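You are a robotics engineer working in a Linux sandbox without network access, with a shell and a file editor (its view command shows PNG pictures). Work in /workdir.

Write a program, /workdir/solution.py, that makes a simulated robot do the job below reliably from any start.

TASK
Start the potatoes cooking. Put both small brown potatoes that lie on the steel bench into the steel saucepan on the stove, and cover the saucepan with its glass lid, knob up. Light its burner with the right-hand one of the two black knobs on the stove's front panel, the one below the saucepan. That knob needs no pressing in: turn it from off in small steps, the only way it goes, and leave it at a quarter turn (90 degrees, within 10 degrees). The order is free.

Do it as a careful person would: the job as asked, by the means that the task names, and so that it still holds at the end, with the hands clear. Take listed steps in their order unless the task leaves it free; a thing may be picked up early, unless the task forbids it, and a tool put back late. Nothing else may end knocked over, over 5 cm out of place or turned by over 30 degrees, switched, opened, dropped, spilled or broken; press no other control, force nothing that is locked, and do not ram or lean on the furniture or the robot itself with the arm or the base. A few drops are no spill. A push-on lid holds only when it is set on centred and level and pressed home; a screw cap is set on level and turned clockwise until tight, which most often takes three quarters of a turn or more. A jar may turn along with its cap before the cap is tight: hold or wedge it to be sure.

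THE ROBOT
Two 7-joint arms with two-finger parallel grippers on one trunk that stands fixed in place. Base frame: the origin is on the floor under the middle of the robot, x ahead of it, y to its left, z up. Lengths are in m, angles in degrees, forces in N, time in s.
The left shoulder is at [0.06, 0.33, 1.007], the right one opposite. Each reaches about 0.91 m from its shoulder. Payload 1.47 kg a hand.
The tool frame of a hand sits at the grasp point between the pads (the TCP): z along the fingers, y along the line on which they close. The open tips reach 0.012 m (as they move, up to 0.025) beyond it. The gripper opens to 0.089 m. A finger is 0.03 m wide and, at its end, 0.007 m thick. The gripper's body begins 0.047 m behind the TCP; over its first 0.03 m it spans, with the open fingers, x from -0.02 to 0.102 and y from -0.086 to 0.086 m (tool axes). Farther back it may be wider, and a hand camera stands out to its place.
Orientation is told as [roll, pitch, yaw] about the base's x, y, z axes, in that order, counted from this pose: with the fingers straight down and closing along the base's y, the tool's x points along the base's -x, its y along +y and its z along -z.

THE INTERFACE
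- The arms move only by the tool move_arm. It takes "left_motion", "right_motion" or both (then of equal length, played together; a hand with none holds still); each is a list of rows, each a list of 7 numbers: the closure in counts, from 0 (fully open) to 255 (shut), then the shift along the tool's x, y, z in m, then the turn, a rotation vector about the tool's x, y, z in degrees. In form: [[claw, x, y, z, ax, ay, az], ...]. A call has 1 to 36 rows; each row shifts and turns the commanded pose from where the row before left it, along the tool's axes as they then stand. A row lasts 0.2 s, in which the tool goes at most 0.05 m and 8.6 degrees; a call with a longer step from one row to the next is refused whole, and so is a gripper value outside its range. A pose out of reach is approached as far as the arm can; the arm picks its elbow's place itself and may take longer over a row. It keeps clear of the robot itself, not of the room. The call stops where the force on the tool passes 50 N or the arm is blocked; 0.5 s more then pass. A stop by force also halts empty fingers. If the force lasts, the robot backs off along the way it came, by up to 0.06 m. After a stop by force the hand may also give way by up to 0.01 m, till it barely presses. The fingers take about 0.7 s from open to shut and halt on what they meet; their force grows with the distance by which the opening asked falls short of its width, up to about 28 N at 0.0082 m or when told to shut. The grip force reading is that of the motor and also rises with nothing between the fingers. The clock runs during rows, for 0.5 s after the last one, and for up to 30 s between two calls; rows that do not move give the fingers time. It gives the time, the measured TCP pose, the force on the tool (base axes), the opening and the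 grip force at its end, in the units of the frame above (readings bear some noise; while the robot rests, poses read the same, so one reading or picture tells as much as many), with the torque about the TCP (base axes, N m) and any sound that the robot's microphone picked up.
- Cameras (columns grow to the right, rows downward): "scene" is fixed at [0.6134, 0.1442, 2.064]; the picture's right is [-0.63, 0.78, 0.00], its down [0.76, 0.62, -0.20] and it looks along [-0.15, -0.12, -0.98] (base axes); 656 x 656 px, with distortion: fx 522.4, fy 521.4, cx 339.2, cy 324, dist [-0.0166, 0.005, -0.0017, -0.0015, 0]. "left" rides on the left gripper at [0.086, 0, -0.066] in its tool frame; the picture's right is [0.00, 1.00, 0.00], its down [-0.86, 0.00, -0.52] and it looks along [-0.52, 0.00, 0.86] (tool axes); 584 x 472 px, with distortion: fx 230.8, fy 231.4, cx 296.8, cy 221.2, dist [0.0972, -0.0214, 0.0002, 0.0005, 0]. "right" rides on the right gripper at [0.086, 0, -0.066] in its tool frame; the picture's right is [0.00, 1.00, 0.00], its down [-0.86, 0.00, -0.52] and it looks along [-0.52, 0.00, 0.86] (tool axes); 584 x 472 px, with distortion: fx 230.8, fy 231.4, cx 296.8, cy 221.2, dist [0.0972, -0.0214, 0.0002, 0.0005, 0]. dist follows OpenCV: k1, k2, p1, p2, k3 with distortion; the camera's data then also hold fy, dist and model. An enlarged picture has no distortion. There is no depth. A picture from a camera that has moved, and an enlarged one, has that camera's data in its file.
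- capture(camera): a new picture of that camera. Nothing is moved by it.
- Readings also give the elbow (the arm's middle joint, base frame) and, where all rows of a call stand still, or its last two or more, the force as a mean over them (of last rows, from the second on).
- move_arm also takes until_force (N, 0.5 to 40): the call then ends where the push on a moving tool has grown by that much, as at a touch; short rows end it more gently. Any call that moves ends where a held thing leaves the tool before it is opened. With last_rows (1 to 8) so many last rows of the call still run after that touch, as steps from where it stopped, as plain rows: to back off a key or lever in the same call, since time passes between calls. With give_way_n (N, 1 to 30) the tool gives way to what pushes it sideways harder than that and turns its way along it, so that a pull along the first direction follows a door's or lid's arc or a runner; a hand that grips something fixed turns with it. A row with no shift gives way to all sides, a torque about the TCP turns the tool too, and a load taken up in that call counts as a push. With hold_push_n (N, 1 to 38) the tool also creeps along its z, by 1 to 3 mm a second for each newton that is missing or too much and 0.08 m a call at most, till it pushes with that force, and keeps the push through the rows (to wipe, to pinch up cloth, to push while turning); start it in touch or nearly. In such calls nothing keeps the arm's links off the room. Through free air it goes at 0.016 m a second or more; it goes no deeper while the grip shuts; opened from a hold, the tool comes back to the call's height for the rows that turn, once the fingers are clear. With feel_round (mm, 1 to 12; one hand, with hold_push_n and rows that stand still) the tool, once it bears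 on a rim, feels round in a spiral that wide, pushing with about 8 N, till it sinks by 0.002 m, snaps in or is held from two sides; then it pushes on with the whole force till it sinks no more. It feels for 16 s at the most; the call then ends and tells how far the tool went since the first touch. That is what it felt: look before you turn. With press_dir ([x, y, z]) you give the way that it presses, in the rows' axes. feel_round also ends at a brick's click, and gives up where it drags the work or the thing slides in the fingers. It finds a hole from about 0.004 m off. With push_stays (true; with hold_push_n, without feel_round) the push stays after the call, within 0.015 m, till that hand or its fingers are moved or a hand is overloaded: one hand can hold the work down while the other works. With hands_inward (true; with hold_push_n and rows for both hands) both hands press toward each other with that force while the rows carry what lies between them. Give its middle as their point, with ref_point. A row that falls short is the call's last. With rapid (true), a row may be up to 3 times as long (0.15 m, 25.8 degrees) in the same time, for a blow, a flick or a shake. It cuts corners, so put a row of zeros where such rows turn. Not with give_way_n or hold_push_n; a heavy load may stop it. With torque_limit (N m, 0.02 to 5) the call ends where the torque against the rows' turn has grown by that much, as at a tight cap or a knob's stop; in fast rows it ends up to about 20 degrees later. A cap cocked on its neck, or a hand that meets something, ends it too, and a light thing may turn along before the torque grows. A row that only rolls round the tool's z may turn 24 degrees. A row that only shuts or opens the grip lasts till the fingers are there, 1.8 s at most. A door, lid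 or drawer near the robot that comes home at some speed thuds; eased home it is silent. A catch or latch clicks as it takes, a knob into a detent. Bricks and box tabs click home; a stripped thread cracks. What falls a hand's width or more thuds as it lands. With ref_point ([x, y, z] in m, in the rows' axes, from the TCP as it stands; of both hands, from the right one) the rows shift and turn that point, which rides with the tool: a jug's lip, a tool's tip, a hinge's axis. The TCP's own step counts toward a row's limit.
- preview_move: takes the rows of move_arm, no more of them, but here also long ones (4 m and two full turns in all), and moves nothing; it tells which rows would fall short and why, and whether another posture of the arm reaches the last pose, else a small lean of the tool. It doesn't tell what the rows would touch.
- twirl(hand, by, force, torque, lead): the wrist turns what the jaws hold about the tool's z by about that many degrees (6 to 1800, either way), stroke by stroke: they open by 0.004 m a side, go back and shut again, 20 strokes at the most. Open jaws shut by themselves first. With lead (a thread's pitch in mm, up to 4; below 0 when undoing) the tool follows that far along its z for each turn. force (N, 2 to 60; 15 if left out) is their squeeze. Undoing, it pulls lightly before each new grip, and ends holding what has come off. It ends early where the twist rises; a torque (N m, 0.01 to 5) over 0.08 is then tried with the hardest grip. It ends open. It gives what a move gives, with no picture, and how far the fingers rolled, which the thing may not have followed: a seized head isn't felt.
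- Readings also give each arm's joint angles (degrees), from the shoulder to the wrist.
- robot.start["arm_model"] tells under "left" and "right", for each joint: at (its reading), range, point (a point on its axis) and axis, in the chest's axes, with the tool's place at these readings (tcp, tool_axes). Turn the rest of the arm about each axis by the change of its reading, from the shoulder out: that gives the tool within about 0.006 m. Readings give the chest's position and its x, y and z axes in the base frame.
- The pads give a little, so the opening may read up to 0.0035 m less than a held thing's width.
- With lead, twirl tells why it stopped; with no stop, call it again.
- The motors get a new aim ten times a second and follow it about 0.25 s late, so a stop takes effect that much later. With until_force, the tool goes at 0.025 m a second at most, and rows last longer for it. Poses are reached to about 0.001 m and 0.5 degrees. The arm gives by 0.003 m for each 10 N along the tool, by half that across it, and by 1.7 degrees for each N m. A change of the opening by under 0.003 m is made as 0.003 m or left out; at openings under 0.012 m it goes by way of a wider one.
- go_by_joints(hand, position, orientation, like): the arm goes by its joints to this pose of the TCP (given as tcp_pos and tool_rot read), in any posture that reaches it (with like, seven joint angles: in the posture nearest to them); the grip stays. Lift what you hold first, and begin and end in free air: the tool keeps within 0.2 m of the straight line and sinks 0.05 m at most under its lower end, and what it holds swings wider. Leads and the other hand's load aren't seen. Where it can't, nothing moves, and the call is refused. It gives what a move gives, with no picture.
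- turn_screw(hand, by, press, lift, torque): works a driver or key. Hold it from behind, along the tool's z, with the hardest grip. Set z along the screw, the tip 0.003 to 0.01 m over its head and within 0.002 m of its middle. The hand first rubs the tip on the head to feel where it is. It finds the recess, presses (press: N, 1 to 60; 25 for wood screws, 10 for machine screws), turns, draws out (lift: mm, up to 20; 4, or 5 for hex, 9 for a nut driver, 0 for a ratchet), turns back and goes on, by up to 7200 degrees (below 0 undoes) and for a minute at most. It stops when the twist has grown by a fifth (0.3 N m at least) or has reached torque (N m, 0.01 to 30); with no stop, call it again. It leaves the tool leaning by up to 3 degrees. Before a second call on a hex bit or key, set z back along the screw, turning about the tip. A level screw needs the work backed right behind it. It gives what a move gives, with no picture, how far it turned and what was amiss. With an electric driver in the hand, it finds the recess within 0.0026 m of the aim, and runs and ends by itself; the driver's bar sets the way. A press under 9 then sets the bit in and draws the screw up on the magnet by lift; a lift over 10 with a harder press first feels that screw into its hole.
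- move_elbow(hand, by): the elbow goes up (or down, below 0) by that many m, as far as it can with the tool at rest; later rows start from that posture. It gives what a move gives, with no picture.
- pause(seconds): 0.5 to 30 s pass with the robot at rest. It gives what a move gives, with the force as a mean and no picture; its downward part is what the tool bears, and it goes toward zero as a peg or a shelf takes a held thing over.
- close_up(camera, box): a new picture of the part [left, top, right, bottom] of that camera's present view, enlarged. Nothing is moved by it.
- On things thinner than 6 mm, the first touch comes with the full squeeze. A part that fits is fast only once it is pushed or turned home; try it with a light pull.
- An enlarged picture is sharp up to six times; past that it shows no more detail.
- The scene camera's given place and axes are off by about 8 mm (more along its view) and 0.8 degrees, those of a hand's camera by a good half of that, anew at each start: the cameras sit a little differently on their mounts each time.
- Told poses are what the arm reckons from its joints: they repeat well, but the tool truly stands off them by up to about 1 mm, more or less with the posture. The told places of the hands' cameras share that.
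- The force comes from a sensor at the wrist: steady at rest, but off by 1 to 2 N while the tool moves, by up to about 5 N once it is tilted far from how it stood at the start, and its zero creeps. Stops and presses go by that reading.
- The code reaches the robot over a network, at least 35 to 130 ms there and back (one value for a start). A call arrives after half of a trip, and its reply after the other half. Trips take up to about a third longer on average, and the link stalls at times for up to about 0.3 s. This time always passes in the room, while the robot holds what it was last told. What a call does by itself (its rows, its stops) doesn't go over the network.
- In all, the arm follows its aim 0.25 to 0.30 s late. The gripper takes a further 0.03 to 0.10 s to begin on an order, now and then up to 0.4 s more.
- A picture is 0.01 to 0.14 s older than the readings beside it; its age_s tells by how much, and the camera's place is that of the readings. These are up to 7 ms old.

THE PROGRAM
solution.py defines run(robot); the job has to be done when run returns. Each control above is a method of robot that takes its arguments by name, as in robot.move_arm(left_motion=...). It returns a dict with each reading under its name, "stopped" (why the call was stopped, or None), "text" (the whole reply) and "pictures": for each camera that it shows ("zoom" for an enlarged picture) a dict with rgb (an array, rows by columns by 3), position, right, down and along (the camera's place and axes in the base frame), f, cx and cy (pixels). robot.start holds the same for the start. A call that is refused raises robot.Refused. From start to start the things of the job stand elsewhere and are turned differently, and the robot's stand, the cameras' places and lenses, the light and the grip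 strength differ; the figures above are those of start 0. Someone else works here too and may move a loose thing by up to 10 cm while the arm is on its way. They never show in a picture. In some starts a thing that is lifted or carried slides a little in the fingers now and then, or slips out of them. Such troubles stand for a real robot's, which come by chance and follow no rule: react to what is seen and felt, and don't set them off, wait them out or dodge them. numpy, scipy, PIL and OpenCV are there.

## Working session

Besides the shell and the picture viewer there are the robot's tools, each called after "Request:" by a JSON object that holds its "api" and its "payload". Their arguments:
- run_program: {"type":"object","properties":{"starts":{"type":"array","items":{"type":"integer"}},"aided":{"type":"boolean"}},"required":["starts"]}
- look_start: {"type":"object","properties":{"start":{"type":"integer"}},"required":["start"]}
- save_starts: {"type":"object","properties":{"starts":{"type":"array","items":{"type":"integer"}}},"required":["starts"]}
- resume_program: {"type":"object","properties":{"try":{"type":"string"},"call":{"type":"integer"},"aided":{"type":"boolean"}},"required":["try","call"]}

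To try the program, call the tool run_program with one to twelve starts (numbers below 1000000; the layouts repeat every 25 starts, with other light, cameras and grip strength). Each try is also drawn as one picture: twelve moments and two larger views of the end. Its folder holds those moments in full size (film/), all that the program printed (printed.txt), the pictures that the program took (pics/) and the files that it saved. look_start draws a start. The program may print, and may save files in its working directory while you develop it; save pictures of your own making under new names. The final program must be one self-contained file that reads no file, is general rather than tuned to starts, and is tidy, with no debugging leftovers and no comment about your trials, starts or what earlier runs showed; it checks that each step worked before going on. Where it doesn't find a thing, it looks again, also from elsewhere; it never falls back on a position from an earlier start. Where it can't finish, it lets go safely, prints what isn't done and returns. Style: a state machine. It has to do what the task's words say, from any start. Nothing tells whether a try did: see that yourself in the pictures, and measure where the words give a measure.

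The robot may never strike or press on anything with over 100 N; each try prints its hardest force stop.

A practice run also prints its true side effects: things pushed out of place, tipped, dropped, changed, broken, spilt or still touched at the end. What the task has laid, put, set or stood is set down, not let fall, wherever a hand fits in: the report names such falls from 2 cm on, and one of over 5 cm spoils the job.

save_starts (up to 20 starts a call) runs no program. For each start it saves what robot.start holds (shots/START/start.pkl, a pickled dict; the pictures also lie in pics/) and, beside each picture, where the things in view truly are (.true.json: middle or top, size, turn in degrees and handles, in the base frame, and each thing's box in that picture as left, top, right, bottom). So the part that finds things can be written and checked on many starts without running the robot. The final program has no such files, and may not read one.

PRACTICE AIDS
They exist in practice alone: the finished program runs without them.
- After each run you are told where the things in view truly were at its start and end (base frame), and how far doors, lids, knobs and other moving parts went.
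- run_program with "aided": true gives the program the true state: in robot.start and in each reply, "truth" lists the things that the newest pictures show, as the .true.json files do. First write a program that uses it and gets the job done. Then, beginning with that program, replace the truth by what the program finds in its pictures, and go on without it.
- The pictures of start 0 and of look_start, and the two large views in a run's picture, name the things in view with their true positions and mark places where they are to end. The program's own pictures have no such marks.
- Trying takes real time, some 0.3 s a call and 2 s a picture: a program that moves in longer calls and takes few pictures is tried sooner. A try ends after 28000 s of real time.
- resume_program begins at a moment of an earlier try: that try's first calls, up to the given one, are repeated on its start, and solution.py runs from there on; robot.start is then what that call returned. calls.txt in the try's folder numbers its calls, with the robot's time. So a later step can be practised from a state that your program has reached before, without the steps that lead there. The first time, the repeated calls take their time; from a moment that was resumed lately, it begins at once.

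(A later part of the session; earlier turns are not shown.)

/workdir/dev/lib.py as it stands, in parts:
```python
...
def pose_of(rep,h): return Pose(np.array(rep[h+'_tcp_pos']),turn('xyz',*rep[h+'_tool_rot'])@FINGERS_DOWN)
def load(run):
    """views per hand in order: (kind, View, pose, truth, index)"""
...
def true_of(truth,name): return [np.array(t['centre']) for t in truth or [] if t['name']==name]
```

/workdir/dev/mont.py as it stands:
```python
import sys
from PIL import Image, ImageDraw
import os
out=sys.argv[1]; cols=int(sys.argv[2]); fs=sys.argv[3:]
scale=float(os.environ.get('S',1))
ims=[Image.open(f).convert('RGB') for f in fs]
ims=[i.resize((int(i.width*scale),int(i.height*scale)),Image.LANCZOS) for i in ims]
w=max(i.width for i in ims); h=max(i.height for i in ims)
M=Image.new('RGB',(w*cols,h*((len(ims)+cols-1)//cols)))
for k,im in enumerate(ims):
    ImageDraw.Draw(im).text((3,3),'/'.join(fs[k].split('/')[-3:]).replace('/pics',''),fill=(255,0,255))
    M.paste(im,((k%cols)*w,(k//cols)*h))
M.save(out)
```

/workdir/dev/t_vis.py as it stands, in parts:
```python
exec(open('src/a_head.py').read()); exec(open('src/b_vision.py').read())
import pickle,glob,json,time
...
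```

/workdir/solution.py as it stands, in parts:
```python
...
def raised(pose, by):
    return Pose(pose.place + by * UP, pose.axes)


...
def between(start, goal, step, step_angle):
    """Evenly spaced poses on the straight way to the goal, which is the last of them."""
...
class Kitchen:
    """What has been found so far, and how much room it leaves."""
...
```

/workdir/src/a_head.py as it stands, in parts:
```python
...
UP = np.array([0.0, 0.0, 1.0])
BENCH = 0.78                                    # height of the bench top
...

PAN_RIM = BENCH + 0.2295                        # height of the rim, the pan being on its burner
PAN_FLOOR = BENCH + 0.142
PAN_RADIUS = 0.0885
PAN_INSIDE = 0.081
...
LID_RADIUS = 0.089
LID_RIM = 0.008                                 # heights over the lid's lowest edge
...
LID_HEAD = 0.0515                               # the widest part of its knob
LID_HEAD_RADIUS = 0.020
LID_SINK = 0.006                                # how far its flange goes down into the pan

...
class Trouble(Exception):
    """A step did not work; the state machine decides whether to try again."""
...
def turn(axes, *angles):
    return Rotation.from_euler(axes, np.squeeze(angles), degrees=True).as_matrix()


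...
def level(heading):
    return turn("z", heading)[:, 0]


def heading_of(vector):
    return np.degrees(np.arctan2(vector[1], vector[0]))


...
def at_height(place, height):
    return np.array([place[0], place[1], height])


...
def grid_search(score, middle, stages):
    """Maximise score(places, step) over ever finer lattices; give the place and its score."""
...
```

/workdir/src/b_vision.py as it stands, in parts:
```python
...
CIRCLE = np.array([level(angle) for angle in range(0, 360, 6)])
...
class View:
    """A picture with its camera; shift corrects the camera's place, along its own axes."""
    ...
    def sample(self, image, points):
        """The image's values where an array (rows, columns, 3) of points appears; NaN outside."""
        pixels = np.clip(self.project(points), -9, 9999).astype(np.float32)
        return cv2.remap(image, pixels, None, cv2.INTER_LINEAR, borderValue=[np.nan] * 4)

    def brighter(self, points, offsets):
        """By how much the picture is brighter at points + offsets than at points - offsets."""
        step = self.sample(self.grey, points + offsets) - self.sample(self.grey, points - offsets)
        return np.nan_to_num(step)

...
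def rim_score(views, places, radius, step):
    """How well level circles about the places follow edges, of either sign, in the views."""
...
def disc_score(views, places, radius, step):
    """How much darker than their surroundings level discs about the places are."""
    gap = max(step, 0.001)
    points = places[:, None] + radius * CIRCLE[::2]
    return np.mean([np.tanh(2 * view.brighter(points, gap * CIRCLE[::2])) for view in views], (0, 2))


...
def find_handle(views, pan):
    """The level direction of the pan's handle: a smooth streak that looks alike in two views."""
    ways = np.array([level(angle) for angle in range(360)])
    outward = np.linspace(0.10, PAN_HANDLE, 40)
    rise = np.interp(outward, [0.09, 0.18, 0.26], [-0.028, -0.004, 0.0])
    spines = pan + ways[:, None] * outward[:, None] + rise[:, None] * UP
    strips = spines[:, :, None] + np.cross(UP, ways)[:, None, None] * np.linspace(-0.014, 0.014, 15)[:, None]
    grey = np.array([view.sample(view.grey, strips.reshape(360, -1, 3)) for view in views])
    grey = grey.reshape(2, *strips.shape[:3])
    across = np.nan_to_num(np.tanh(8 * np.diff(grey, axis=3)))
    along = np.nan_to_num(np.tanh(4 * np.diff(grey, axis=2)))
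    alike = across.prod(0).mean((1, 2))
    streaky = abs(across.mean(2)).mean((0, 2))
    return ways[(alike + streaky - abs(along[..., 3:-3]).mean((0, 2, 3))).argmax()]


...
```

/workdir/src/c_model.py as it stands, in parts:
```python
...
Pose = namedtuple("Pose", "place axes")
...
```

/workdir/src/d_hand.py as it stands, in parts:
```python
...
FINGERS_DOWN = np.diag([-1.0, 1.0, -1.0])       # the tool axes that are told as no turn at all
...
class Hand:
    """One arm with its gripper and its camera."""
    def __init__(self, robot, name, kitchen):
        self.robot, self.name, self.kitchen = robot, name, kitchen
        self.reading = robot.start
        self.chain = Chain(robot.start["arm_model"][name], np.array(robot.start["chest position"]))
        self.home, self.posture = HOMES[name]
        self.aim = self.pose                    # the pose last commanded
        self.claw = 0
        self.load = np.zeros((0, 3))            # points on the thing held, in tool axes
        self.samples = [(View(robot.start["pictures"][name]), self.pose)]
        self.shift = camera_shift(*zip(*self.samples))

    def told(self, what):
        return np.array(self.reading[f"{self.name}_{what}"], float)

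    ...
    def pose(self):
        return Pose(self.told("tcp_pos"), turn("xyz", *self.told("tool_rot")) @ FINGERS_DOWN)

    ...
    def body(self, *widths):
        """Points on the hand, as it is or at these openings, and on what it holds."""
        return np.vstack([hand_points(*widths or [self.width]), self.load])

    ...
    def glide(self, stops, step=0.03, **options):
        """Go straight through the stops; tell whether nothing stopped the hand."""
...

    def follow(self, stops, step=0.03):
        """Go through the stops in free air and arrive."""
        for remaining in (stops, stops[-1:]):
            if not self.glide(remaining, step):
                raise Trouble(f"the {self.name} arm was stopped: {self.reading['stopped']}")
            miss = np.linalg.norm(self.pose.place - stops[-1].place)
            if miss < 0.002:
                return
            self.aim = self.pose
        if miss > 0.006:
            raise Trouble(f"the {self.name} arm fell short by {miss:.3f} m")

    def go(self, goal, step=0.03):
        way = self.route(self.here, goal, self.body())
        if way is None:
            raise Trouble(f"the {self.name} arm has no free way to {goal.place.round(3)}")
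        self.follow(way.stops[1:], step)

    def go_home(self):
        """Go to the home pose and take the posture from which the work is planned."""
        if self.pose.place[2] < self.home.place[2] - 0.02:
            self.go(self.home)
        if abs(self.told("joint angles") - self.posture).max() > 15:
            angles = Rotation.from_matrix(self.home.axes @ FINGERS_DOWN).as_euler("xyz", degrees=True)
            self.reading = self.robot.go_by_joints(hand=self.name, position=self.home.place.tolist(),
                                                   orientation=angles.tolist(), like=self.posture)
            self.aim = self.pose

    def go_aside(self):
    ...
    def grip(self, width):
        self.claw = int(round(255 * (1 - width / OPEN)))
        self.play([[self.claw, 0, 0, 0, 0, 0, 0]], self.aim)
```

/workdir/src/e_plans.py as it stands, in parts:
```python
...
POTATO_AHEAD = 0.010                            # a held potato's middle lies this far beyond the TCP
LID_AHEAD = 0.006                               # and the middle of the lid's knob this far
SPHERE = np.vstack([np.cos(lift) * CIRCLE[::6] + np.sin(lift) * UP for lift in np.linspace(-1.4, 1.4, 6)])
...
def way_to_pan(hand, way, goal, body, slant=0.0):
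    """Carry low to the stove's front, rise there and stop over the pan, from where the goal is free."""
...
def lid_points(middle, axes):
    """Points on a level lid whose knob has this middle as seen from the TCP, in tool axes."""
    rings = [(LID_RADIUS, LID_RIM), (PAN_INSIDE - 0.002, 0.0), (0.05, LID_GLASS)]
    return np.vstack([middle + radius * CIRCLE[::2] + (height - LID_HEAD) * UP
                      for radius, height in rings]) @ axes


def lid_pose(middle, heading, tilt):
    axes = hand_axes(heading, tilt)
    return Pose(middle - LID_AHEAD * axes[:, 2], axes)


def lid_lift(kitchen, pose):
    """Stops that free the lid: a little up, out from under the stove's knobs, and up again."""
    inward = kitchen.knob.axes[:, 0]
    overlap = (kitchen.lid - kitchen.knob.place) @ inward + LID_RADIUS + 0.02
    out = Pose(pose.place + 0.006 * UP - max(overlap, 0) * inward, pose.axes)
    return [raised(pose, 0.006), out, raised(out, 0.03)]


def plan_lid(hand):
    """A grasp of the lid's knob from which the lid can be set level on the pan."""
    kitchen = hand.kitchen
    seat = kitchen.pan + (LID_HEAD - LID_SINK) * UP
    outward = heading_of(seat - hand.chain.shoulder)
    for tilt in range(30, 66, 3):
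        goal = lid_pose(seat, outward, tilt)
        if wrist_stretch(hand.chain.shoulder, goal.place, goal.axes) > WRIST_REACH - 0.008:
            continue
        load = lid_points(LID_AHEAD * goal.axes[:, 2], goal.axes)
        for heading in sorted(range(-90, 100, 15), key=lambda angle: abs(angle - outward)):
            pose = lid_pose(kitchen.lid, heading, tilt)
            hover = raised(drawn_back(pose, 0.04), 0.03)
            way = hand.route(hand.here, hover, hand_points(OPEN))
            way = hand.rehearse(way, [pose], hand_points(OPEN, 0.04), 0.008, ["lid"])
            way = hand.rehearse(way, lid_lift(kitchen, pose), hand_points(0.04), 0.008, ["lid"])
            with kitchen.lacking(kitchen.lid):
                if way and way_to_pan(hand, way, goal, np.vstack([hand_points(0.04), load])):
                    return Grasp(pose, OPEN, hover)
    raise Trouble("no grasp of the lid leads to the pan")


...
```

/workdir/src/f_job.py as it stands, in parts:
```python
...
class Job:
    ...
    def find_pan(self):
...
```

```bash
cd /workdir; grep -E "take_|place_|turn_knob" runs/007_start3/trace.txt | grep -v capture | cut -c1-260 | sed 's/ q\[[^]]*\]//' | awk 'NR<=14 || NR>26'; ls runs/007_start3/pics/*.png | tr '\n' ' ' | sed 's#runs/007_start3/pics/##g'
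```

```text
[25] take_potato mo r t44.0 p[0.4111 -0.053 0.8538] r[0.1 15.1 -154.3] F[-0.3 -0.1 -0.1] T[0.03 -0.05 0.01] w0.0888 
[26] take_potato mo r t46.6 p[0.4216 -0.0482 0.8109] r[0.0 15.2 -154.3] F[-0.2 -0.2 -0.1] T[0.03 -0.05 0.01] w0.0888 
[28] take_potato mo r t48.5 p[0.4218 -0.0478 0.8109] r[0.1 15.0 -154.3] F[-0.5 -0.2 0.3] T[-0.01 -0.04 -0.02] w0.0399 
[29] take_potato mo r t50.1 p[0.4134 -0.0528 0.8473] r[0.0 15.0 -154.4] F[-0.3 -0.1 -0.7] T[0.01 -0.06 -0.01] w0.0399 
[30] place_potato mo r t58.3 p[0.7476 -0.0485 1.0593] r[16.6 11.1 -81.8] F[-0.2 -0.2 -0.8] T[0.06 -0.05 0.0] w0.0399 
[32] place_potato mo r t63.3 p[0.7655 -0.0334 0.9563] r[16.7 11.1 -81.8] F[-0.3 0.2 -0.2] T[-0.02 -0.05 -0.01] w0.0399 
[33] place_potato mo r t64.3 p[0.7656 -0.0336 0.9561] r[16.6 11.1 -81.8] F[-0.4 0.0 -0.2] T[0.01 -0.06 -0.01] w0.0492 
[34] place_potato mo r t66.3 p[0.7485 -0.0489 1.0594] r[16.7 11.1 -81.8] F[0.0 0.3 -0.4] T[-0.01 -0.02 0.0] w0.0492 
[51] take_potato mo r t91.4 p[0.4732 -0.3703 0.854] r[0.3 15.1 123.3] F[-0.2 0.0 -0.2] T[0.01 -0.03 0.02] w0.0888 
[52] take_potato mo r t94.0 p[0.4792 -0.38 0.8109] r[0.2 15.1 123.4] F[-0.1 0.2 -0.2] T[-0.03 -0.02 0.02] w0.0888 
[54] take_potato mo r t95.8 p[0.4789 -0.3801 0.8105] r[0.3 15.1 123.4] F[-0.3 0.0 -0.2] T[-0.01 -0.05 0.03] w0.0396 
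[55] take_potato mo r t97.4 p[0.4741 -0.3731 0.8473] r[0.2 15.1 123.4] F[-0.3 -0.2 -0.7] T[0.03 -0.05 0.01] w0.0396 
[56] place_potato mo r t106.8 p[0.7436 -0.0731 1.0583] r[16.8 11.4 -121.8] F[-0.4 0.1 -1.0] T[-0.02 -0.11 0.0] w0.0393 
[58] place_potato mo r t111.5 p[0.7641 -0.0732 0.9637] r[16.8 11.4 -121.8] F[-0.2 0.1 -0.2] T[-0.01 -0.03 0.01] w0.0389 
[92] turn_knob go r t166.1 p[0.4498 -0.1488 1.14] r[0.1 39.8 -160.2] F[-0.4 0.4 -0.3] T[-0.02 -0.08 -0.03] w0.0888 
[93] turn_knob mo r t169.1 p[0.494 0.0001 0.8625] r[-2.1 77.9 177.7] F[-0.8 0.1 -0.6] T[-0.01 -0.13 0.0] w0.0888 
[94] turn_knob mo r t169.9 p[0.4944 -0.0006 0.8629] r[-0.4 78.2 179.4] F[-0.8 0.2 -0.7] T[-0.01 -0.14 -0.01] w0.0888 
[96] turn_knob close_up
[97] turn_knob mo r t171.8 p[0.4944 -0.0006 0.8629] r[-0.3 78.2 179.4] F[-0.7 0.3 -0.7] T[-0.01 -0.14 -0.02] w0.0244 
[98] turn_knob mo r t172.8 p[0.5193 -0.001 0.8432] r[-0.4 78.2 179.3] F[-1.0 0.4 -0.4] T[-0.02 -0.12 -0.04] w0.0244 
[99] turn_knob mo r t174.3 p[0.5441 -0.0008 0.8374] r[-0.4 78.2 179.3] F[-0.7 0.6 -0.6] T[-0.03 -0.13 -0.06] w0.0244 
[100] turn_knob mo r t175.5 p[0.5442 -0.0 0.8374] r[-0.1 78.2 179.8] F[-0.1 2.9 -0.7] T[-0.07 -0.14 0.02] w0.0089 
[101] turn_knob mo r t176.5 p[0.5442 0.0004 0.8375] r[37.8 74.3 -141.8] F[1.8 5.3 -0.7] T[0.01 -0.5 -0.25] w0.0092 
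[102] turn_knob mo r t177.6 p[0.544 0.0009 0.838] r[54.2 66.0 -124.1] F[1.5 5.3 -0.7] T[0.03 -0.39 -0.26] w0.0096 
[103] turn_knob mo r t178.6 p[0.5439 0.0011 0.8383] r[61.7 57.0 -115.0] F[0.6 5.8 -0.7] T[0.0 -0.39 -0.29] w0.0106 
[104] turn_knob mo r t179.6 p[0.5439 0.0012 0.8386] r[65.5 47.5 -109.0] F[0.1 5.6 -0.6] T[0.03 -0.33 -0.34] w0.0109 
[105] turn_knob mo r t180.5 p[0.544 0.0015 0.8387] r[67.8 38.1 -104.9] F[0.5 5.2 -0.7] T[0.03 -0.34 -0.31] w0.0112 
[106] turn_knob mo r t181.6 p[0.5442 0.0014 0.8388] r[68.9 28.6 -100.9] F[0.7 5.7 -2.5] T[0.05 -0.31 -0.3] w0.0119 
[107] turn_knob mo r t182.6 p[0.5444 0.0014 0.8389] r[69.1 19.0 -97.5] F[1.3 6.2 -2.3] T[0.04 -0.33 -0.28] w0.0125 
[108] turn_knob mo r t183.6 p[0.5449 0.0013 0.8388] r[69.1 9.9 -94.1] F[1.5 5.9 -2.1] T[0.04 -0.34 -0.21] w0.0125 
[109] turn_knob mo r t184.7 p[0.5454 0.001 0.8389] r[68.3 0.4 -90.5] F[2.5 5.8 -3.6] T[0.02 -0.36 -0.22] w0.0129 heard: click
[110] turn_knob mo r t186.5 p[0.5447 0.001 0.8385] r[68.7 0.5 -90.4] F[-2.5 0.3 -1.4] T[-0.03 -0.13 -0.02] w0.0221 
[111] turn_knob mo r t188.1 p[0.5076 -0.0011 0.8564] r[68.3 0.2 -90.4] F[-0.6 0.2 -0.5] T[-0.01 -0.11 -0.01] w0.0221 
[112] turn_knob mo r t191.4 p[0.4948 -0.0004 0.8627] r[-0.6 78.1 179.2] F[-0.7 0.6 -0.9] T[-0.01 -0.18 -0.07] w0.0224 
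[113] turn_knob mo r t192.8 p[0.4946 -0.0003 0.8629] r[-0.5 78.1 179.2] F[-0.7 0.4 -0.6] T[-0.02 -0.12 -0.04] w0.0888 
[115] turn_knob close_up
[116] turn_knob mo r t196.0 p[0.45 -0.1509 1.14] r[-0.3 40.2 -159.9] F[-0.4 -0.1 -1.0] T[0.02 -0.12 -0.01] w0.0888 
000_left.png 000_right.png 000_scene.png 002_left.png 006_right.png 009_right.png 011_right.png 015_right.png 016_zoom.png 017_zoom.png 022_right.png 025_right.png 030_right.png 034_right.png 039_right.png 048_right.png 049_zoom.png 054_right.png 056_right.png 063_right.png 067_right.png 073_right.png 080_right.png 081_zoom.png 090_left.png 092_left.png 096_left.png 099_left.png 105_left.png 107_left.png 110_left.png 118_right.png 119_zoom.png 140_right.png 141_zoom.png 
```

View /workdir/runs/007_start3/film.png

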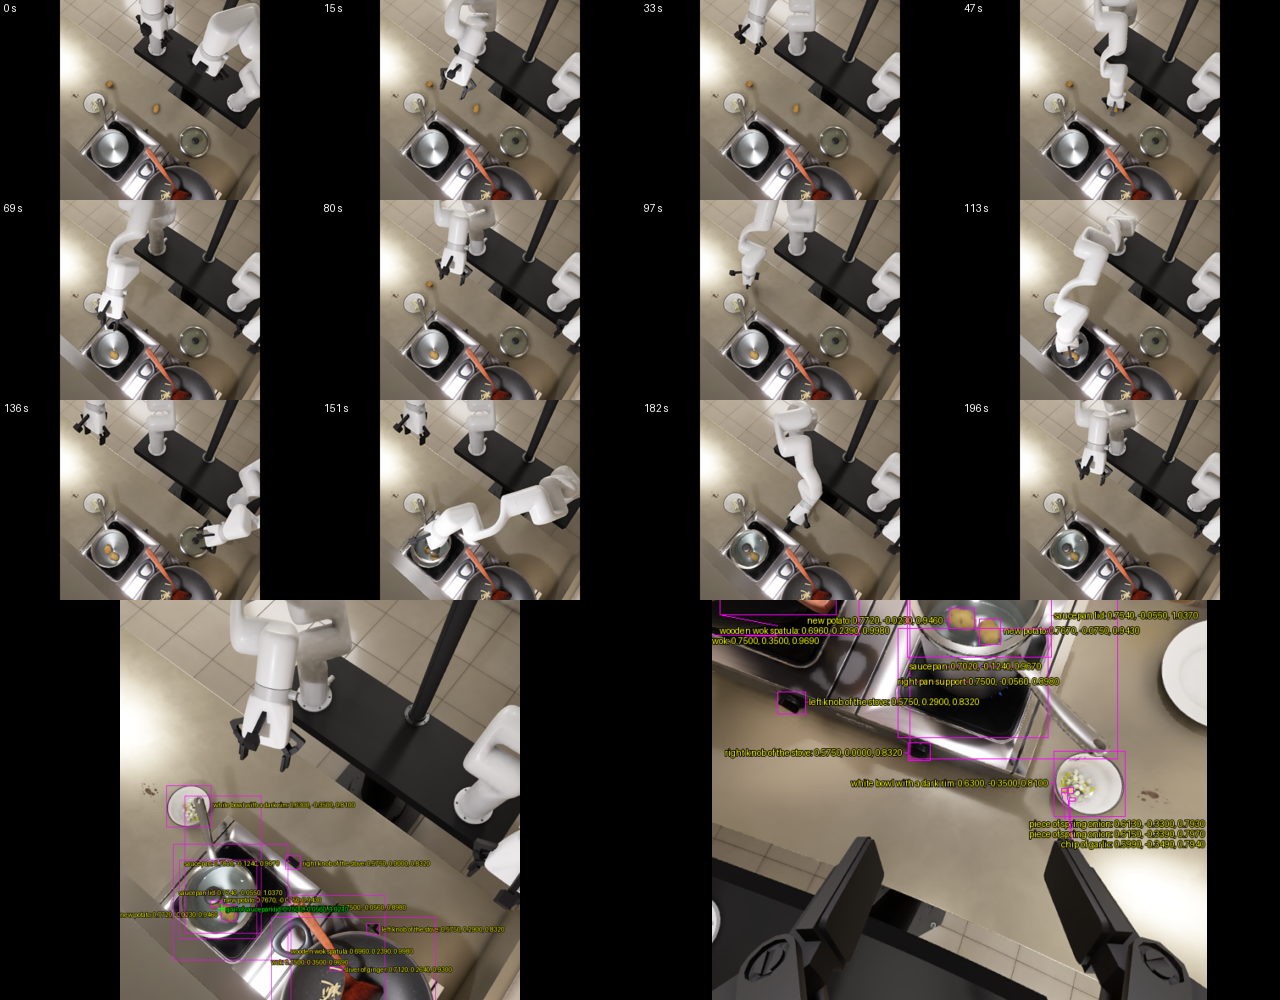

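```bash
cd /workdir; grep -E "_lid" runs/007_start3/trace.txt | grep -v capture | cut -c1-330 | tail -12; P=runs/007_start3/pics; S=0.72 python3 dev/mont.py v/a.png 3 $P/039_right.png $P/081_zoom.png $P/099_left.png $P/105_left.png $P/107_left.png $P/110_left.png; python3 - <<'E'
import pickle
log=pickle.load(open('/workdir/runs/007_start3/log.pkl','rb'))
for i,(n,kw,r) in enumerate(log):
    for t in r.get('truth') or []:
        if t['name']=='saucepan lid' and n=='capture' and i>70: print(i,{k:v for k,v in t.items() if k not in('name','box')})
E
```

```text
[75] take_lid mo l t139.0 p[0.4388 0.2539 0.8363] r[0.2 33.2 135.1] q[70 -25 -68 165 19 0 -64] F[-0.2 -1.1 -0.8] T[0.08 -0.08 0.08] w0.0888 
[77] take_lid mo l t140.9 p[0.4422 0.2543 0.8418] r[-0.1 33.5 134.8] q[69 -25 -67 164 19 1 -64] F[-1.2 -0.5 12.5] T[0.06 -0.15 0.06] w0.0409 
[78] take_lid mo l t142.7 p[0.4384 0.2542 0.8725] r[0.4 32.9 135.1] q[52 -27 -50 164 14 10 -58] F[-0.7 -1.3 -3.6] T[0.12 -0.14 0.11] w0.0409 
[80] place_lid mo l t151.2 p[0.7222 -0.0568 1.0892] r[0.4 33.0 150.8] q[21 39 16 57 -14 53 7] F[-0.9 -1.8 -3.0] T[0.19 -0.13 0.14] w0.0409 
[81] place_lid mo l t152.1 p[0.7492 -0.0589 1.0905] r[0.3 33.1 150.8] q[24 50 16 38 -14 61 4] F[-1.3 -1.7 -2.3] T[0.14 -0.17 0.12] w0.0409 
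[82] place_lid mo l t152.9 p[0.7529 -0.0544 1.085] r[-0.2 33.1 150.5] q[23 49 16 40 -14 59 4] F[-0.9 -1.6 -3.5] T[0.14 -0.13 0.13] w0.0409 
[84] place_lid mo l t155.4 p[0.7522 -0.0546 1.0751] r[0.1 33.5 150.7] q[22 47 16 45 -14 55 5] F[-1.1 -1.1 -2.1] T[0.15 -0.15 0.13] w0.0409 STOP stopped in row 9 (left hand): the force on the tool changed by as much as was asked; the commanded pose now lies on the row's line, as far along as the tool got
[86] place_lid mo l t156.7 p[0.7525 -0.0545 1.0751] r[-0.1 33.2 150.9] q[22 48 15 44 -14 56 5] F[-0.8 -1.7 -0.6] T[0.18 -0.14 0.15] w0.0888 
[87] place_lid mo l t158.1 p[0.7336 -0.0446 1.1289] r[-0.1 33.2 150.9] q[22 44 16 42 -13 62 4] F[-0.4 -1.6 -0.6] T[0.17 -0.11 0.11] w0.0888 
[89] check_lid mo l t162.1 p[0.4192 0.268 1.1547] r[0.0 34.5 170.4] q[6 -48 2 139 3 55 -2] F[-1.2 -1.7 -1.0] T[0.18 -0.23 0.13] w0.0888 
[90] check_lid mo l t162.9 p[0.4208 0.2698 1.1502] r[-0.5 34.8 169.6] q[6 -48 2 140 3 54 -3] F[-1.0 -1.5 -0.7] T[0.18 -0.19 0.14] w0.0888 
[91] check_lid mo l t164.6 p[0.3809 0.4001 1.1705] r[-0.2 25.0 179.8] q[-1 -47 -9 130 -3 72 -8] F[-0.3 -1.9 -0.3] T[0.24 -0.07 0.09] w0.0888 
71 {'centre': [0.44, 0.254, 0.809], 'size': [0.18, 0.18, 0.058], 'yaw': -100.0, 'tilt': 0, 'foot_top_z': [0.78, 0.838], 'handles': [[0.44, 0.254, 0.832]]}
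73 {'centre': [0.44, 0.254, 0.809], 'size': [0.18, 0.18, 0.058], 'yaw': -100.0, 'tilt': 0, 'foot_top_z': [0.78, 0.838], 'handles': [[0.44, 0.254, 0.832]]}
76 {'centre': [0.44, 0.254, 0.809], 'size': [0.18, 0.18, 0.058], 'yaw': -100.0, 'tilt': 0, 'foot_top_z': [0.78, 0.838], 'handles': [[0.44, 0.254, 0.832]]}
79 {'centre': [0.44, 0.252, 0.84], 'size': [0.18, 0.18, 0.058], 'yaw': -101.0, 'tilt': 0, 'foot_top_z': [0.81, 0.87], 'handles': [[0.44, 0.252, 0.863]]}
83 {'centre': [0.755, -0.054, 1.047], 'size': [0.18, 0.18, 0.058], 'yaw': -89.0, 'tilt': 3, 'foot_top_z': [1.011, 1.082], 'handles': [[0.754, -0.055, 1.07]]}
85 {'centre': [0.754, -0.055, 1.037], 'size': [0.18, 0.18, 0.058], 'yaw': -89.0, 'tilt': 3, 'foot_top_z': [1.002, 1.072], 'handles': [[0.753, -0.055, 1.06]]}
88 {'centre': [0.754, -0.055, 1.037], 'size': [0.18, 0.18, 0.058], 'yaw': -89.0, 'tilt': 3, 'foot_top_z': [1.002, 1.071], 'handles': [[0.753, -0.055, 1.06]]}
95 {'centre': [0.754, -0.055, 1.037], 'size': [0.18, 0.18, 0.058], 'yaw': -89.0, 'tilt': 3, 'foot_top_z': [1.002, 1.071], 'handles': [[0.753, -0.055, 1.06]]}
114 {'centre': [0.754, -0.055, 1.037], 'size': [0.18, 0.18, 0.058], 'yaw': -89.0, 'tilt': 3, 'foot_top_z': [1.002, 1.071], 'handles': [[0.753, -0.055, 1.06]]}
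```

View /workdir/v/a.png

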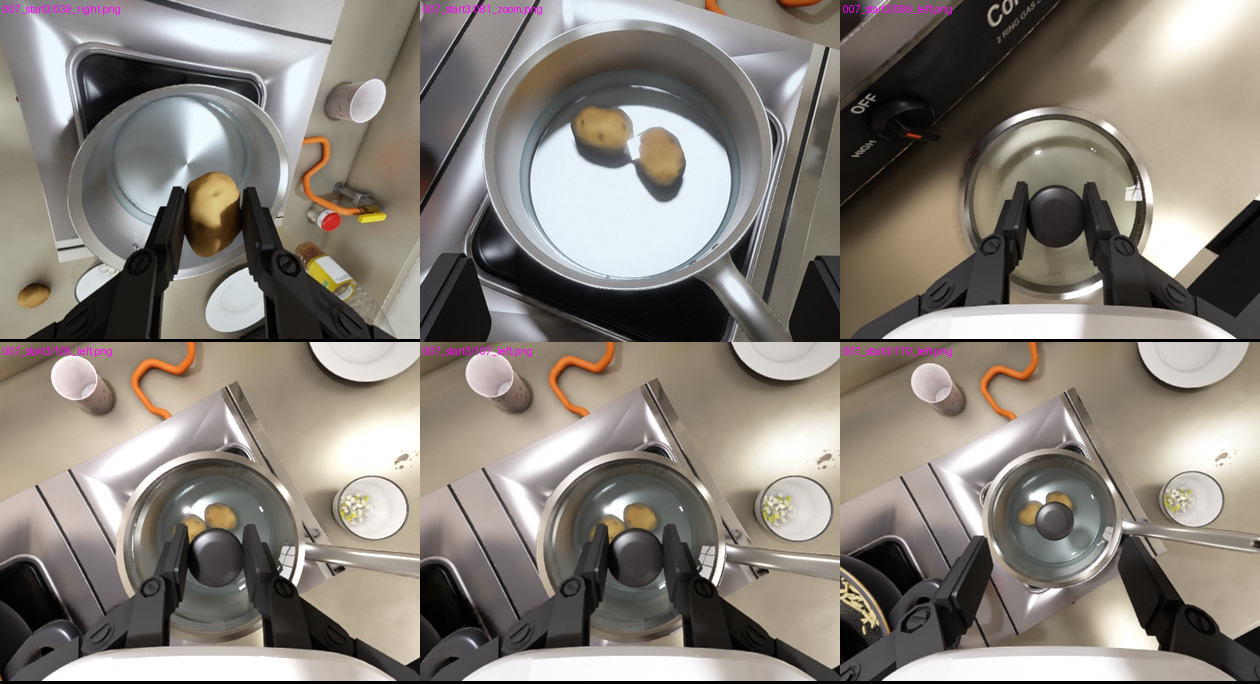

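```bash
cd /workdir; cat > dev/t_aim.py <<'E'
exec(open('dev/lib.py').read())
for hyp in('goal','meas'):
  E=[]
  for run in glob.glob('runs/00[67]_*'):
    log=pickle.load(open(run+'/log.pkl','rb')); aim={h:pose_of(log[0][2],h) for h in('left','right')}; age={h:0 for h in aim}
    for i,(n,kw,rep) in enumerate(log):
        if n=='go_by_joints':
            h=kw['hand']; aim[h]=Pose(np.array(kw['position']),turn('xyz',*kw['orientation'])@FINGERS_DOWN) if hyp=='goal' else pose_of(rep,h)
        if n=='move_arm':
            h='left' if 'left_motion' in kw else 'right'; p,A=aim[h]
            for r in kw[h+'_motion']: p=p+A@r[1:4]; A=A@Rotation.from_rotvec(r[4:],degrees=True).as_matrix()
            m=pose_of(rep,h); aim[h]=m if rep['stopped'] else Pose(p,A)
            if not rep['stopped']: E.append(np.r_[np.linalg.norm(m.place-p)*1000,np.degrees(Rotation.from_matrix(A.T@m.axes).magnitude())])
            if hyp=='goal' and '007' in run and h=='left': print(i,len(kw[h+'_motion']),(m.place-p)*1000,E[-1][1].round(2))
  print(hyp,np.mean(E,0).round(2).tolist(),np.percentile(E,90,axis=0).round(2).tolist())
E
python3 dev/t_aim.py
```

```text
3 5 [0.2 0.5 0.2] 0.2
68 1 [0.1 0.3 0.1] 0.1
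70 1 [ 0.  -0.5 -0.5] 0.1
72 9 [-0.3  0.2 -0.7] 0.23
74 1 [ 0.2  0.4 -0.3] 0.33
75 14 [ 0.1  0.6 -0.7] 0.33
77 1 [3.5 1.  4.8] 0.42
78 6 [-0.3  0.6 -0.5] 0.44
80 36 [-0.7  0.7 -0.4] 0.21
81 1 [-1.2 -1.   0.9] 0.14
82 1 [-0.6  0.3 -1.1] 0.26
84 13 [-0.7  1.5 14.7] 0.26
86 1 [0.3 0.1 0. ] 0.46
87 4 [ 0.6 -0.9  0.4] 0.46
89 15 [-0.8 -2.   4.7] 0.64
90 1 [-0.1 -2.2  4.9] 0.86
91 5 [-0.7 -2.2  5.7] 0.63
goal [1.01, 0.26] [1.75, 0.41]
meas [1.51, 0.36] [2.94, 0.53]
```

```bash
cd /workdir; cat > dev/t_rim.py <<'E'
exec(open('dev/lib.py').read())
data=[]
for run in sorted(glob.glob('runs/006_*')):
    D=load(run); R=[v[1] for v in D['right']]; K=true_of(D['log'][0][2]['truth'],'right knob of the stove')[0]; data.append((R,K+[0.175,-0.056,0]))
for z in (1.008,1.010,1.012,1.014):
  for r in (0.082,0.083,0.084,0.087,0.088,0.089):
    PAN_RIM=z;PAN_RADIUS=r; out=[]
    for R,tp in data:
        for v in R[3:5]:
            p,sc=find_pan([v],tp,(0.005,0.005)); out.append(np.r_[(p-tp)[:2]*1000,sc*100])
    out=np.array(out); print(z,r,out.mean(0),out.std(0))
rows=[]
for R,tp in data[:4]:
    ang=np.radians(np.arange(0,360,0.3)); rr=np.arange(0.074,0.096,0.00015)
    G=at_height(tp,1.012)+rr[:,None,None]*np.stack([np.cos(ang),np.sin(ang),0*ang],-1)
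    rows.append(np.nan_to_num(R[3].sample(R[3].rgb,G)))
cv2.imwrite('v/a.png',np.vstack(rows)[...,::-1].astype(np.uint8))
E
python3 dev/t_rim.py
```

```text
1.008 0.082 [-0.   0.3 45.1] [1.4 0.9 8.4]
1.008 0.083 [-0.   0.2 50.4] [1.6 1.1 6.1]
1.008 0.084 [-1.3 -0.9 44.7] [2.4 1.4 6.6]
1.008 0.087 [ 1.9  0.5 42.7] [2.6 2.3 3. ]
1.008 0.088 [ 2.3  1.  46.9] [2.1 1.5 6.9]
1.008 0.089 [ 1.9  1.2 53.7] [1.2 0.9 6.8]
1.01 0.082 [-1.  -0.3 51.1] [1.7 1.2 6.5]
1.01 0.083 [-1.3 -0.9 45.2] [2.2 1.5 6. ]
1.01 0.084 [-3.8 -0.9 47.3] [1.1 1.8 5.7]
1.01 0.087 [ 1.9  1.1 46. ] [2.1 2.  6.2]
1.01 0.088 [ 1.3  0.8 52.2] [1.5 1.2 7.8]
1.01 0.089 [ 1.1  0.5 54.4] [1.2 1.  5.3]
1.012 0.082 [-2.3 -1.3 47.5] [2.2 1.4 5.7]
1.012 0.083 [-4.3 -1.6 46.6] [1.8 2.  6.3]
1.012 0.084 [-4.8 -2.  48.6] [1.1 1.6 3.9]
1.012 0.087 [-0.2 -0.2 50.2] [1.3 1.2 8.1]
1.012 0.088 [ 0.2  0.  55.5] [1.1 0.9 5.2]
1.012 0.089 [ 0.2  0.2 48.9] [1.  1.5 4.7]
1.014 0.082 [-4.8 -2.1 45.9] [2.4 2.  6.2]
1.014 0.083 [-5.6 -2.6 48.9] [1.2 1.9 4.1]
1.014 0.084 [-3.6 -1.9 45.8] [2.2 2.1 3.6]
1.014 0.087 [-0.9 -0.6 55.7] [1.1 1.  5.8]
1.014 0.088 [-0.7 -0.5 50.3] [1.1 1.2 4.5]
1.014 0.089 [-0.1 -0.9 41.2] [0.8 1.6 3.9]
```

View /workdir/v/a.png

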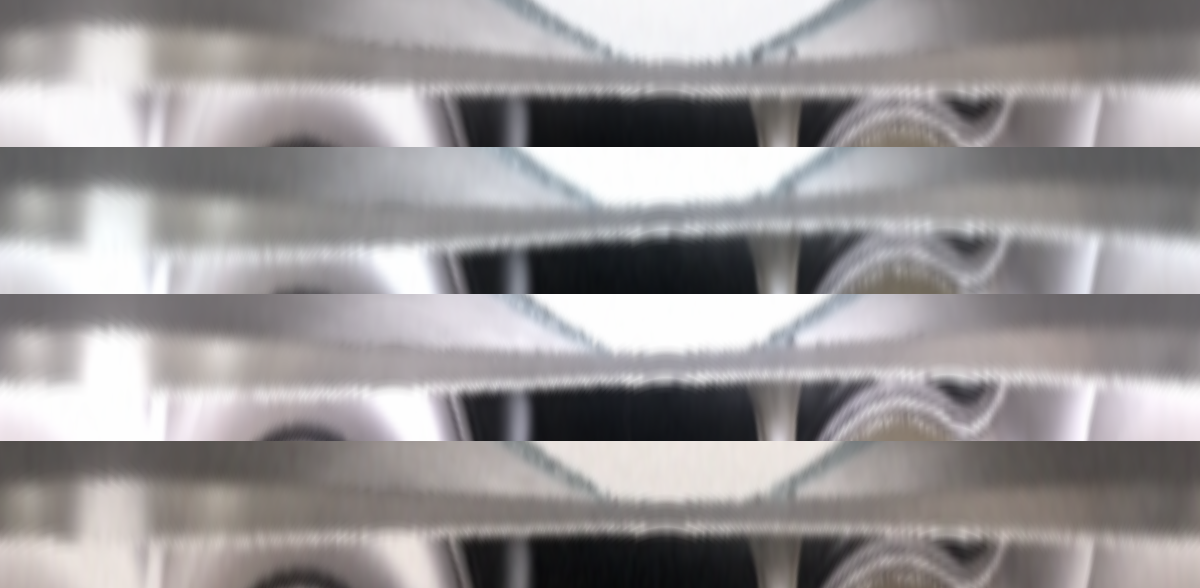

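```bash
cd /workdir; python3 - <<'E'
s=open('src/a_head.py').read()
s=s.replace("BENCH + 0.2295  ","BENCH + 0.232   ").replace("PAN_FLOOR = BENCH + 0.142","PAN_FLOOR = BENCH + 0.146").replace("PAN_RADIUS = 0.0885","PAN_RADIUS = 0.088").replace("LID_SINK = 0.006","LID_SINK = 0.008")
open('src/a_head.py','w').write(s)
s=open('src/b_vision.py').read()
s=s.replace("[-0.028, -0.004, 0.0]","[-0.030, -0.006, -0.002]")
open('src/b_vision.py','w').write(s)
s=open('src/d_hand.py').read()
a=s.index('    def follow'); b=s.index('    def go(self')
s=s[:a]+'''    def follow(self, stops, step=0.03):
        """Go through the stops in free air and arrive."""
        for remaining in (stops, stops[-1:]):
            if not self.glide(remaining, step):
                raise Trouble(f"the {self.name} arm was stopped: {self.reading['stopped']}")
            miss = np.linalg.norm(self.pose.place - stops[-1].place)
            if miss < 0.004:
                return
            self.aim = self.pose
        raise Trouble(f"the {self.name} arm fell short by {miss:.3f} m")

    def feel(self, goal, force, step=0.005):
        """Go straight toward the goal till the hand meets this force; tell how much way is left."""
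        start = self.aim
        if not self.glide([goal], step, until_force=force) and "row's line" in self.reading["stopped"]:
            here = self.pose.place
            self.aim = min(between(start, goal, 0.0002, 7), key=lambda pose: np.linalg.norm(pose.place - here))
        return np.linalg.norm(self.pose.place - goal.place)

'''+s[b:]
s=s.replace('''like=self.posture)
            self.aim = self.pose
''','''like=self.posture)
            self.aim = self.pose if self.reading["stopped"] else self.home
''')
open('src/d_hand.py','w').write(s)
s=open('src/e_plans.py').read()
s=s.replace("LID_AHEAD = 0.006                               # and the middle of the lid's knob this far","LID_HELD = np.array([-0.005, 0.0, 0.012])       # the middle of a held lid's knob, in tool axes")
s=s.replace("middle - LID_AHEAD * axes[:, 2]","middle - axes @ LID_HELD").replace("LID_AHEAD * goal.axes[:, 2]","goal.axes @ LID_HELD")
open('src/e_plans.py','w').write(s)
E
cat > dev/e5.py <<'E'
def run(robot):
    K=np.array([0.575,0,0.832]); k=Kitchen([np.array([0.06,s*0.33,1.007]) for s in(1,-1)])
    k.knob=Pose(K+[-0.016,0,0],np.eye(3)); k.pan=at_height(K+[0.175,-0.056,0],PAN_RIM); k.handle=level(-125); k.lid=np.array([0.44,0.254,BENCH+LID_HEAD])
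    robot.start['arm_model']=ARM; robot.start['pictures']={'left':robot.capture(camera='left')['pictures']['left']}
    h=Hand(robot,'left',k)
    def tr(tag):
        t=[t for t in robot.capture(camera='left')['truth'] if t['name']=='saucepan lid'][0]
        p=h.pose
        print(tag,'c',((np.array(t['centre'])-k.pan)*1000).round(),'tilt',t['tilt'],'held',((np.array(t['handles'][0])-p.place)@p.axes*1000).round(1),'F',h.told('force'),'T',h.told('torque'),'w',h.width,(h.reading['stopped'] or '')[:0], 'z',p.place[2])
        return np.array(t['centre'])
    g=plan_lid(h); h.go(g.hover); h.feel(g.pose,5); h.grip(0); tr('grip')
    stops=lid_lift(k,h.aim); h.load=lid_points(h.aim.axes@LID_HELD,h.aim.axes); k.lid=None
    h.follow(stops,0.01); tr('lift')
    seat=k.pan+(LID_HEAD-LID_SINK)*UP; A=h.aim.axes; A=turn('z',heading_of(seat-h.chain.shoulder)-heading_of(A[:,2]))@A
    goal=Pose(seat-A@LID_HELD,A); way=way_to_pan(h,h.here,goal,h.body())
    for st in way.stops[1:]: h.follow([st]); c=tr('way')
    over=Pose(h.aim.place-at_height(c-k.pan,0),A)
    for d in [(0,0),(2,0),(-2,0),(0,2),(0,-2),(3,0),(0,3),(-4,0),(0,-5),(6,0)]:
        o=Pose(over.place+np.r_[d,0]/1000,A); h.follow([o]); h.feel(raised(o,-0.035),4,0.002); tr(f'down{d}')
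        h.follow([o],0.01)
    tr('end')
E
python3 - <<'E'
import pickle
d=pickle.load(open('/workdir/shots/3/start.pkl','rb'))
open('/workdir/dev/arm3.py','w').write('ARM='+repr(d['arm_model'])+'\n')
E
cat src/[a-e]_*.py dev/arm3.py dev/e5.py dev/wrap.py > solution.py; sed -n 66,76p runs/007_start3/trace.txt | cut -c1-60; grep -n . runs/007_start3/calls.txt | sed -n 66,76p | cut -c1-100
```

```text
[66] find_lid go r t121.8 p[0.4499 -0.1495 1.1396] r[-0.2 40
[67] find_lid mo r t124.6 p[0.3987 -0.4201 1.171] r[-0.2 25.
[68] find_lid mo l t125.4 p[0.3806 0.3997 1.1706] r[0.0 25.0
[69] find_lid go l t126.5 p[0.4201 0.27 1.1496] r[-0.4 34.9 
[70] find_lid mo l t127.6 p[0.4199 0.2695 1.1499] r[0.4 35.1
[71] find_lid capture
[72] approach_lid mo l t133.6 p[0.4246 0.2719 0.8998] r[0.2 
[73] approach_lid capture
[74] take_lid mo l t135.6 p[0.4236 0.2696 0.9002] r[0.2 33.2
[75] take_lid mo l t139.0 p[0.4388 0.2539 0.8363] r[0.2 33.2
[76] take_lid capture
66:66 121.8 s go_by_joints
67:67 124.6 s move_arm
68:68 125.4 s move_arm
69:69 126.5 s go_by_joints
70:70 127.6 s move_arm
71:71 127.7 s capture
72:72 133.6 s move_arm
73:73 133.7 s capture
74:74 135.6 s move_arm
75:75 139.0 s move_arm
76:76 139.1 s capture
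```

Request:
{"api": "resume_program", "payload": {"try": "007_start3", "call": 70, "aided": true}}

```text
start 3: the program ran to its end; ended at 200 s after 59 calls; force stops 0; side effects: saucepan lid is still touched; picture: runs/008_start3/film.png
truly, at the start (base frame, m): new potato middle [0.424, -0.046, 0.796], turned -142.0 degrees; saucepan middle [0.702, -0.124, 0.967], turned -125.0 degrees; new potato middle [0.48, -0.381, 0.796], turned 124.0 degrees; saucepan lid middle [0.44, 0.254, 0.809], turned -100.0 degrees; right knob of the stove middle [0.575, 0.0, 0.832], turned to 0.0 degrees (shut 0.0, open 160.0)
truly, at the end (base frame, m): new potato middle [0.772, -0.023, 0.946], turned -71.0 degrees; saucepan middle [0.702, -0.124, 0.967], turned -125.0 degrees; new potato middle [0.767, -0.075, 0.943], turned -131.0 degrees; saucepan lid middle [0.755, -0.058, 1.051], turned -88.0 degrees; right knob of the stove middle [0.575, 0.0, 0.832], turned to 0.0 degrees (shut 0.0, open 160.0); right pan support middle [0.75, -0.056, 0.898], turned -90.0 degrees; sliver of ginger middle [0.712, 0.264, 0.93], turned -64.0 degrees; wooden wok spatula middle [0.696, 0.239, 0.998], turned -106.0 degrees; sliver of ginger middle [0.75, 0.269, 0.926], turned -71.0 degrees; sliver of ginger middle [0.771, 0.273, 0.925], turned -142.0 degrees; sliver of ginger middle [0.761, 0.277, 0.924], turned -173.0 degrees; sliver of ginger middle [0.782, 0.285, 0.929], turned 170.0 degrees; sliver of ginger middle [0.787, 0.285, 0.928], turned -73.0 degrees; sliver of ginger middle [0.764, 0.285, 0.923], turned -157.0 degrees; sliver of ginger middle [0.754, 0.287, 0.925], turned -168.0 degrees; sliver of ginger middle [0.744, 0.289, 0.926], turned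 -46.0 degrees
truly, parts that move: right knob of the stove turns from 0 (shut) to 160 (open) degrees: 0 at the start, 0 to 0 on the way, 0 at the end; left knob of the stove turns from 0 (shut) to 160 (open) degrees: 0 at the start, 0 to 0 on the way, 0 at the end; right pan cupboard door turns from 0 (shut) to 108 (open) degrees: 0 at the start, 0 to 0 on the way, 0 at the end; top drawer slides from 0 (shut) to 475 (open) mm: 0 at the start, 0 to 0 on the way, 0 at the end
grip c [-309.  311. -203.] tilt 0 held [-4.1 -0.5 11.8] F [-0.7 -1.3 -0.7] T [ 0.13 -0.17  0.12] w 0.0409  z 0.8439
lift c [-310.  310. -166.] tilt 0 held [-3.7  0.5 11.7] F [-0.2 -1.4 -3.2] T [ 0.13 -0.04  0.08] w 0.0409  z 0.8806
way c [-310.  311.  -67.] tilt 0 held [-3.1 -0.6 11.2] F [-0.5 -1.4 -3.4] T [ 0.13 -0.1   0.1 ] w 0.0409  z 0.9799
way c [-298.    0.  -67.] tilt 0 held [-3.7 -0.2 12. ] F [-0.6 -1.6 -3.6] T [ 0.16 -0.11  0.12] w 0.0409  z 0.9799
way c [-298.    1. -164.] tilt 0 held [-4.2 -1.1 12.1] F [-0.7 -1.9 -2.9] T [ 0.21 -0.08  0.15] w 0.0409  z 0.8832
way c [-299.    0.   41.] tilt 1 held [-5.3 -0.  13.2] F [-0.6 -1.7 -3.5] T [ 0.19 -0.11  0.14] w 0.0409  z 1.0908
way c [ 2.  2. 40.] tilt 3 held [-6.3  0.1 14.3] F [-0.7 -1.6 -3.6] T [ 0.17 -0.14  0.16] w 0.0409  z 1.0913
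down(0, 0) c [ 0. -1. 24.] tilt 2 held [-7.4  0.2 14.4] F [-0.4 -1.6 -1.3] T [-0.02 -0.05  0.17] w 0.0409  z 1.075
down(2, 0) c [ 2. -1. 24.] tilt 2 held [-6.7 -0.4 14.3] F [-0.7 -1.2 -3.5] T [ 0.15 -0.1   0.13] w 0.0409  z 1.0755
down(-2, 0) c [-2. -2. 24.] tilt 1 held [-7.5  0.1 14.9] F [-0.1 -1.3 -2.2] T [ 0.12 -0.07  0.14] w 0.0409  z 1.0754
down(0, 2) c [ 0. -1. 24.] tilt 2 held [-7.3  0.  14.5] F [-1.1 -1.8 -1.6] T [-0.03 -0.05  0.16] w 0.0409  z 1.075
down(0, -2) c [ 1. -3. 27.] tilt 2 held [-7.2  0.7 14.4] F [-1.  -0.6 -2.2] T [ 0.18 -0.14  0.17] w 0.0409  z 1.0779
down(3, 0) c [ 4. -2. 27.] tilt 2 held [-6.8 -0.1 14.7] F [-1.1 -1.1 -2.9] T [ 0.19 -0.08  0.13] w 0.0409  z 1.0779
down(0, 3) c [ 2.  1. 24.] tilt 2 held [-7.4  0.3 14.4] F [-0.8 -1.8 -1.6] T [ 0.05 -0.01  0.13] w 0.0409  z 1.075
down(-4, 0) c [-1. -2. 25.] tilt 2 held [-6.8  0.4 14.5] F [ 0.7 -0.8 -1.5] T [ 0.16 -0.16  0.15] w 0.0409  z 1.0757
down(0, -5) c [ 3. -8. 30.] tilt 2 held [-7.2 -0.2 14.5] F [-0.9 -1.  -2.4] T [ 0.07 -0.13  0.12] w 0.0409  z 1.0809
down(6, 0) c [ 4. -2. 27.] tilt 2 held [-6.9 -0.  14.8] F [-1.  -1.4 -3.3] T [ 0.2  -0.14  0.17] w 0.0409  z 1.078
end c [ 5. -2. 39.] tilt 2 held [-7.3  0.3 15. ] F [-0.6 -1.6 -3.6] T [ 0.14 -0.13  0.14] w 0.0409  z 1.0904
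```

```bash
cd /workdir; cat > dev/t_lid.py <<'E'
exec(open('dev/lib.py').read())
def lid_axes(swings):
    up=np.c_[-swings,np.sqrt((LID_HEAD-LID_RIM)**2-(swings**2).sum(1))]/(LID_HEAD-LID_RIM)
    x=np.cross((0,1,0),up); x/=np.linalg.norm(x,axis=1,keepdims=True)
    return np.stack([x,np.cross(up,x),up],1)
def fit_lid(view, near, R=LID_RADIUS, hr=LID_HEAD_RADIUS):
    drop=LID_HEAD-LID_RIM
    ring,_=grid_search(lambda p,s: rim_score([view],p,R,s), near-drop*UP, [((0.03,0.03,0.009),0.003),((0.003,)*3,0.001)])
    head,_=grid_search(lambda p,s: disc_score([view],p,hr,s), at_height(near,ring[2]+drop), [((0.02,0.02,0),0.002),((0.002,0.002,0),0.0005)])
    swing=(ring-head)[:2]*drop/(drop+R**2/(view.origin[2]-ring[2]))
    def score(values,step):
        axes=lid_axes(values[:,3:]); gap=max(0.7*step,0.0005)
        circle=CIRCLE@axes; tangent=np.cross(UP,CIRCLE)@axes
        rim=values[:,None,:3]-drop*axes[:,None,2]+R*circle
        s=(np.tanh(4*abs(view.brighter(rim,gap*circle)))-np.tanh(4*abs(view.brighter(rim,gap*tangent)))).mean(1)
        return s+0.5*np.tanh(2*view.brighter(values[:,None,:3]+hr*circle,gap*circle)).mean(1)
    v,sc=grid_search(score,np.r_[head,swing],[((0.002,)*5,0.001),((0.001,)*5,0.0005),((0.0005,)*5,0.00025)])
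    return v[:3],lid_axes(v[None,3:])[0][2],sc
if __name__=='__main__':
  D7=load('runs/007_start3'); sh=D7['left_shift']
  items=[(i,v,t) for n,v,p,t,i in D7['left'] if i>72]
  log=pickle.load(open('runs/008_start3/log.pkl','rb'))
  items+=[(i,View(r['pictures']['left'],sh),r['truth']) for i,(n,kw,r) in enumerate(log) if n=='capture'][:12]
  for i,v,T in items:
    t=[t for t in T if t['name']=='saucepan lid'][0]; hd=np.array(t['handles'][0]); t0=time.time(); s=f"{i} tilt {t['tilt']} "
    for R in (0.088,0.089,0.09):
        p,n,sc=fit_lid(v,hd+[0.003,-0.002,0.003],R)
        s+=f" | head{(p-hd)*1000} c{(p-0.0225*n-t['centre'])*1000} n{np.degrees(n[:2])} {sc:.2f}"
    print(s)
  print(time.time()-t0)
E
python3 dev/t_lid.py
```

```text
Traceback (most recent call last):
  File "/workdir/dev/t_lid.py", line 27, in <module>
    p,n,sc=fit_lid(v,hd+[0.003,-0.002,0.003],R)
           ~~~~~~~^^^^^^^^^^^^^^^^^^^^^^^^^^^^^
  File "/workdir/dev/t_lid.py", line 17, in fit_lid
    v,sc=grid_search(score,np.r_[head,swing],[((0.002,)*5,0.001),((0.001,)*5,0.0005),((0.0005,)*5,0.00025)])
         ~~~~~~~~~~~^^^^^^^^^^^^^^^^^^^^^^^^^^^^^^^^^^^^^^^^^^^^^^^^^^^^^^^^^^^^^^^^^^^^^^^^^^^^^^^^^^^^^^^^
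  File "<string>", line 85, in grid_search
ValueError: cannot reshape array of size 15625 into shape (3)
```

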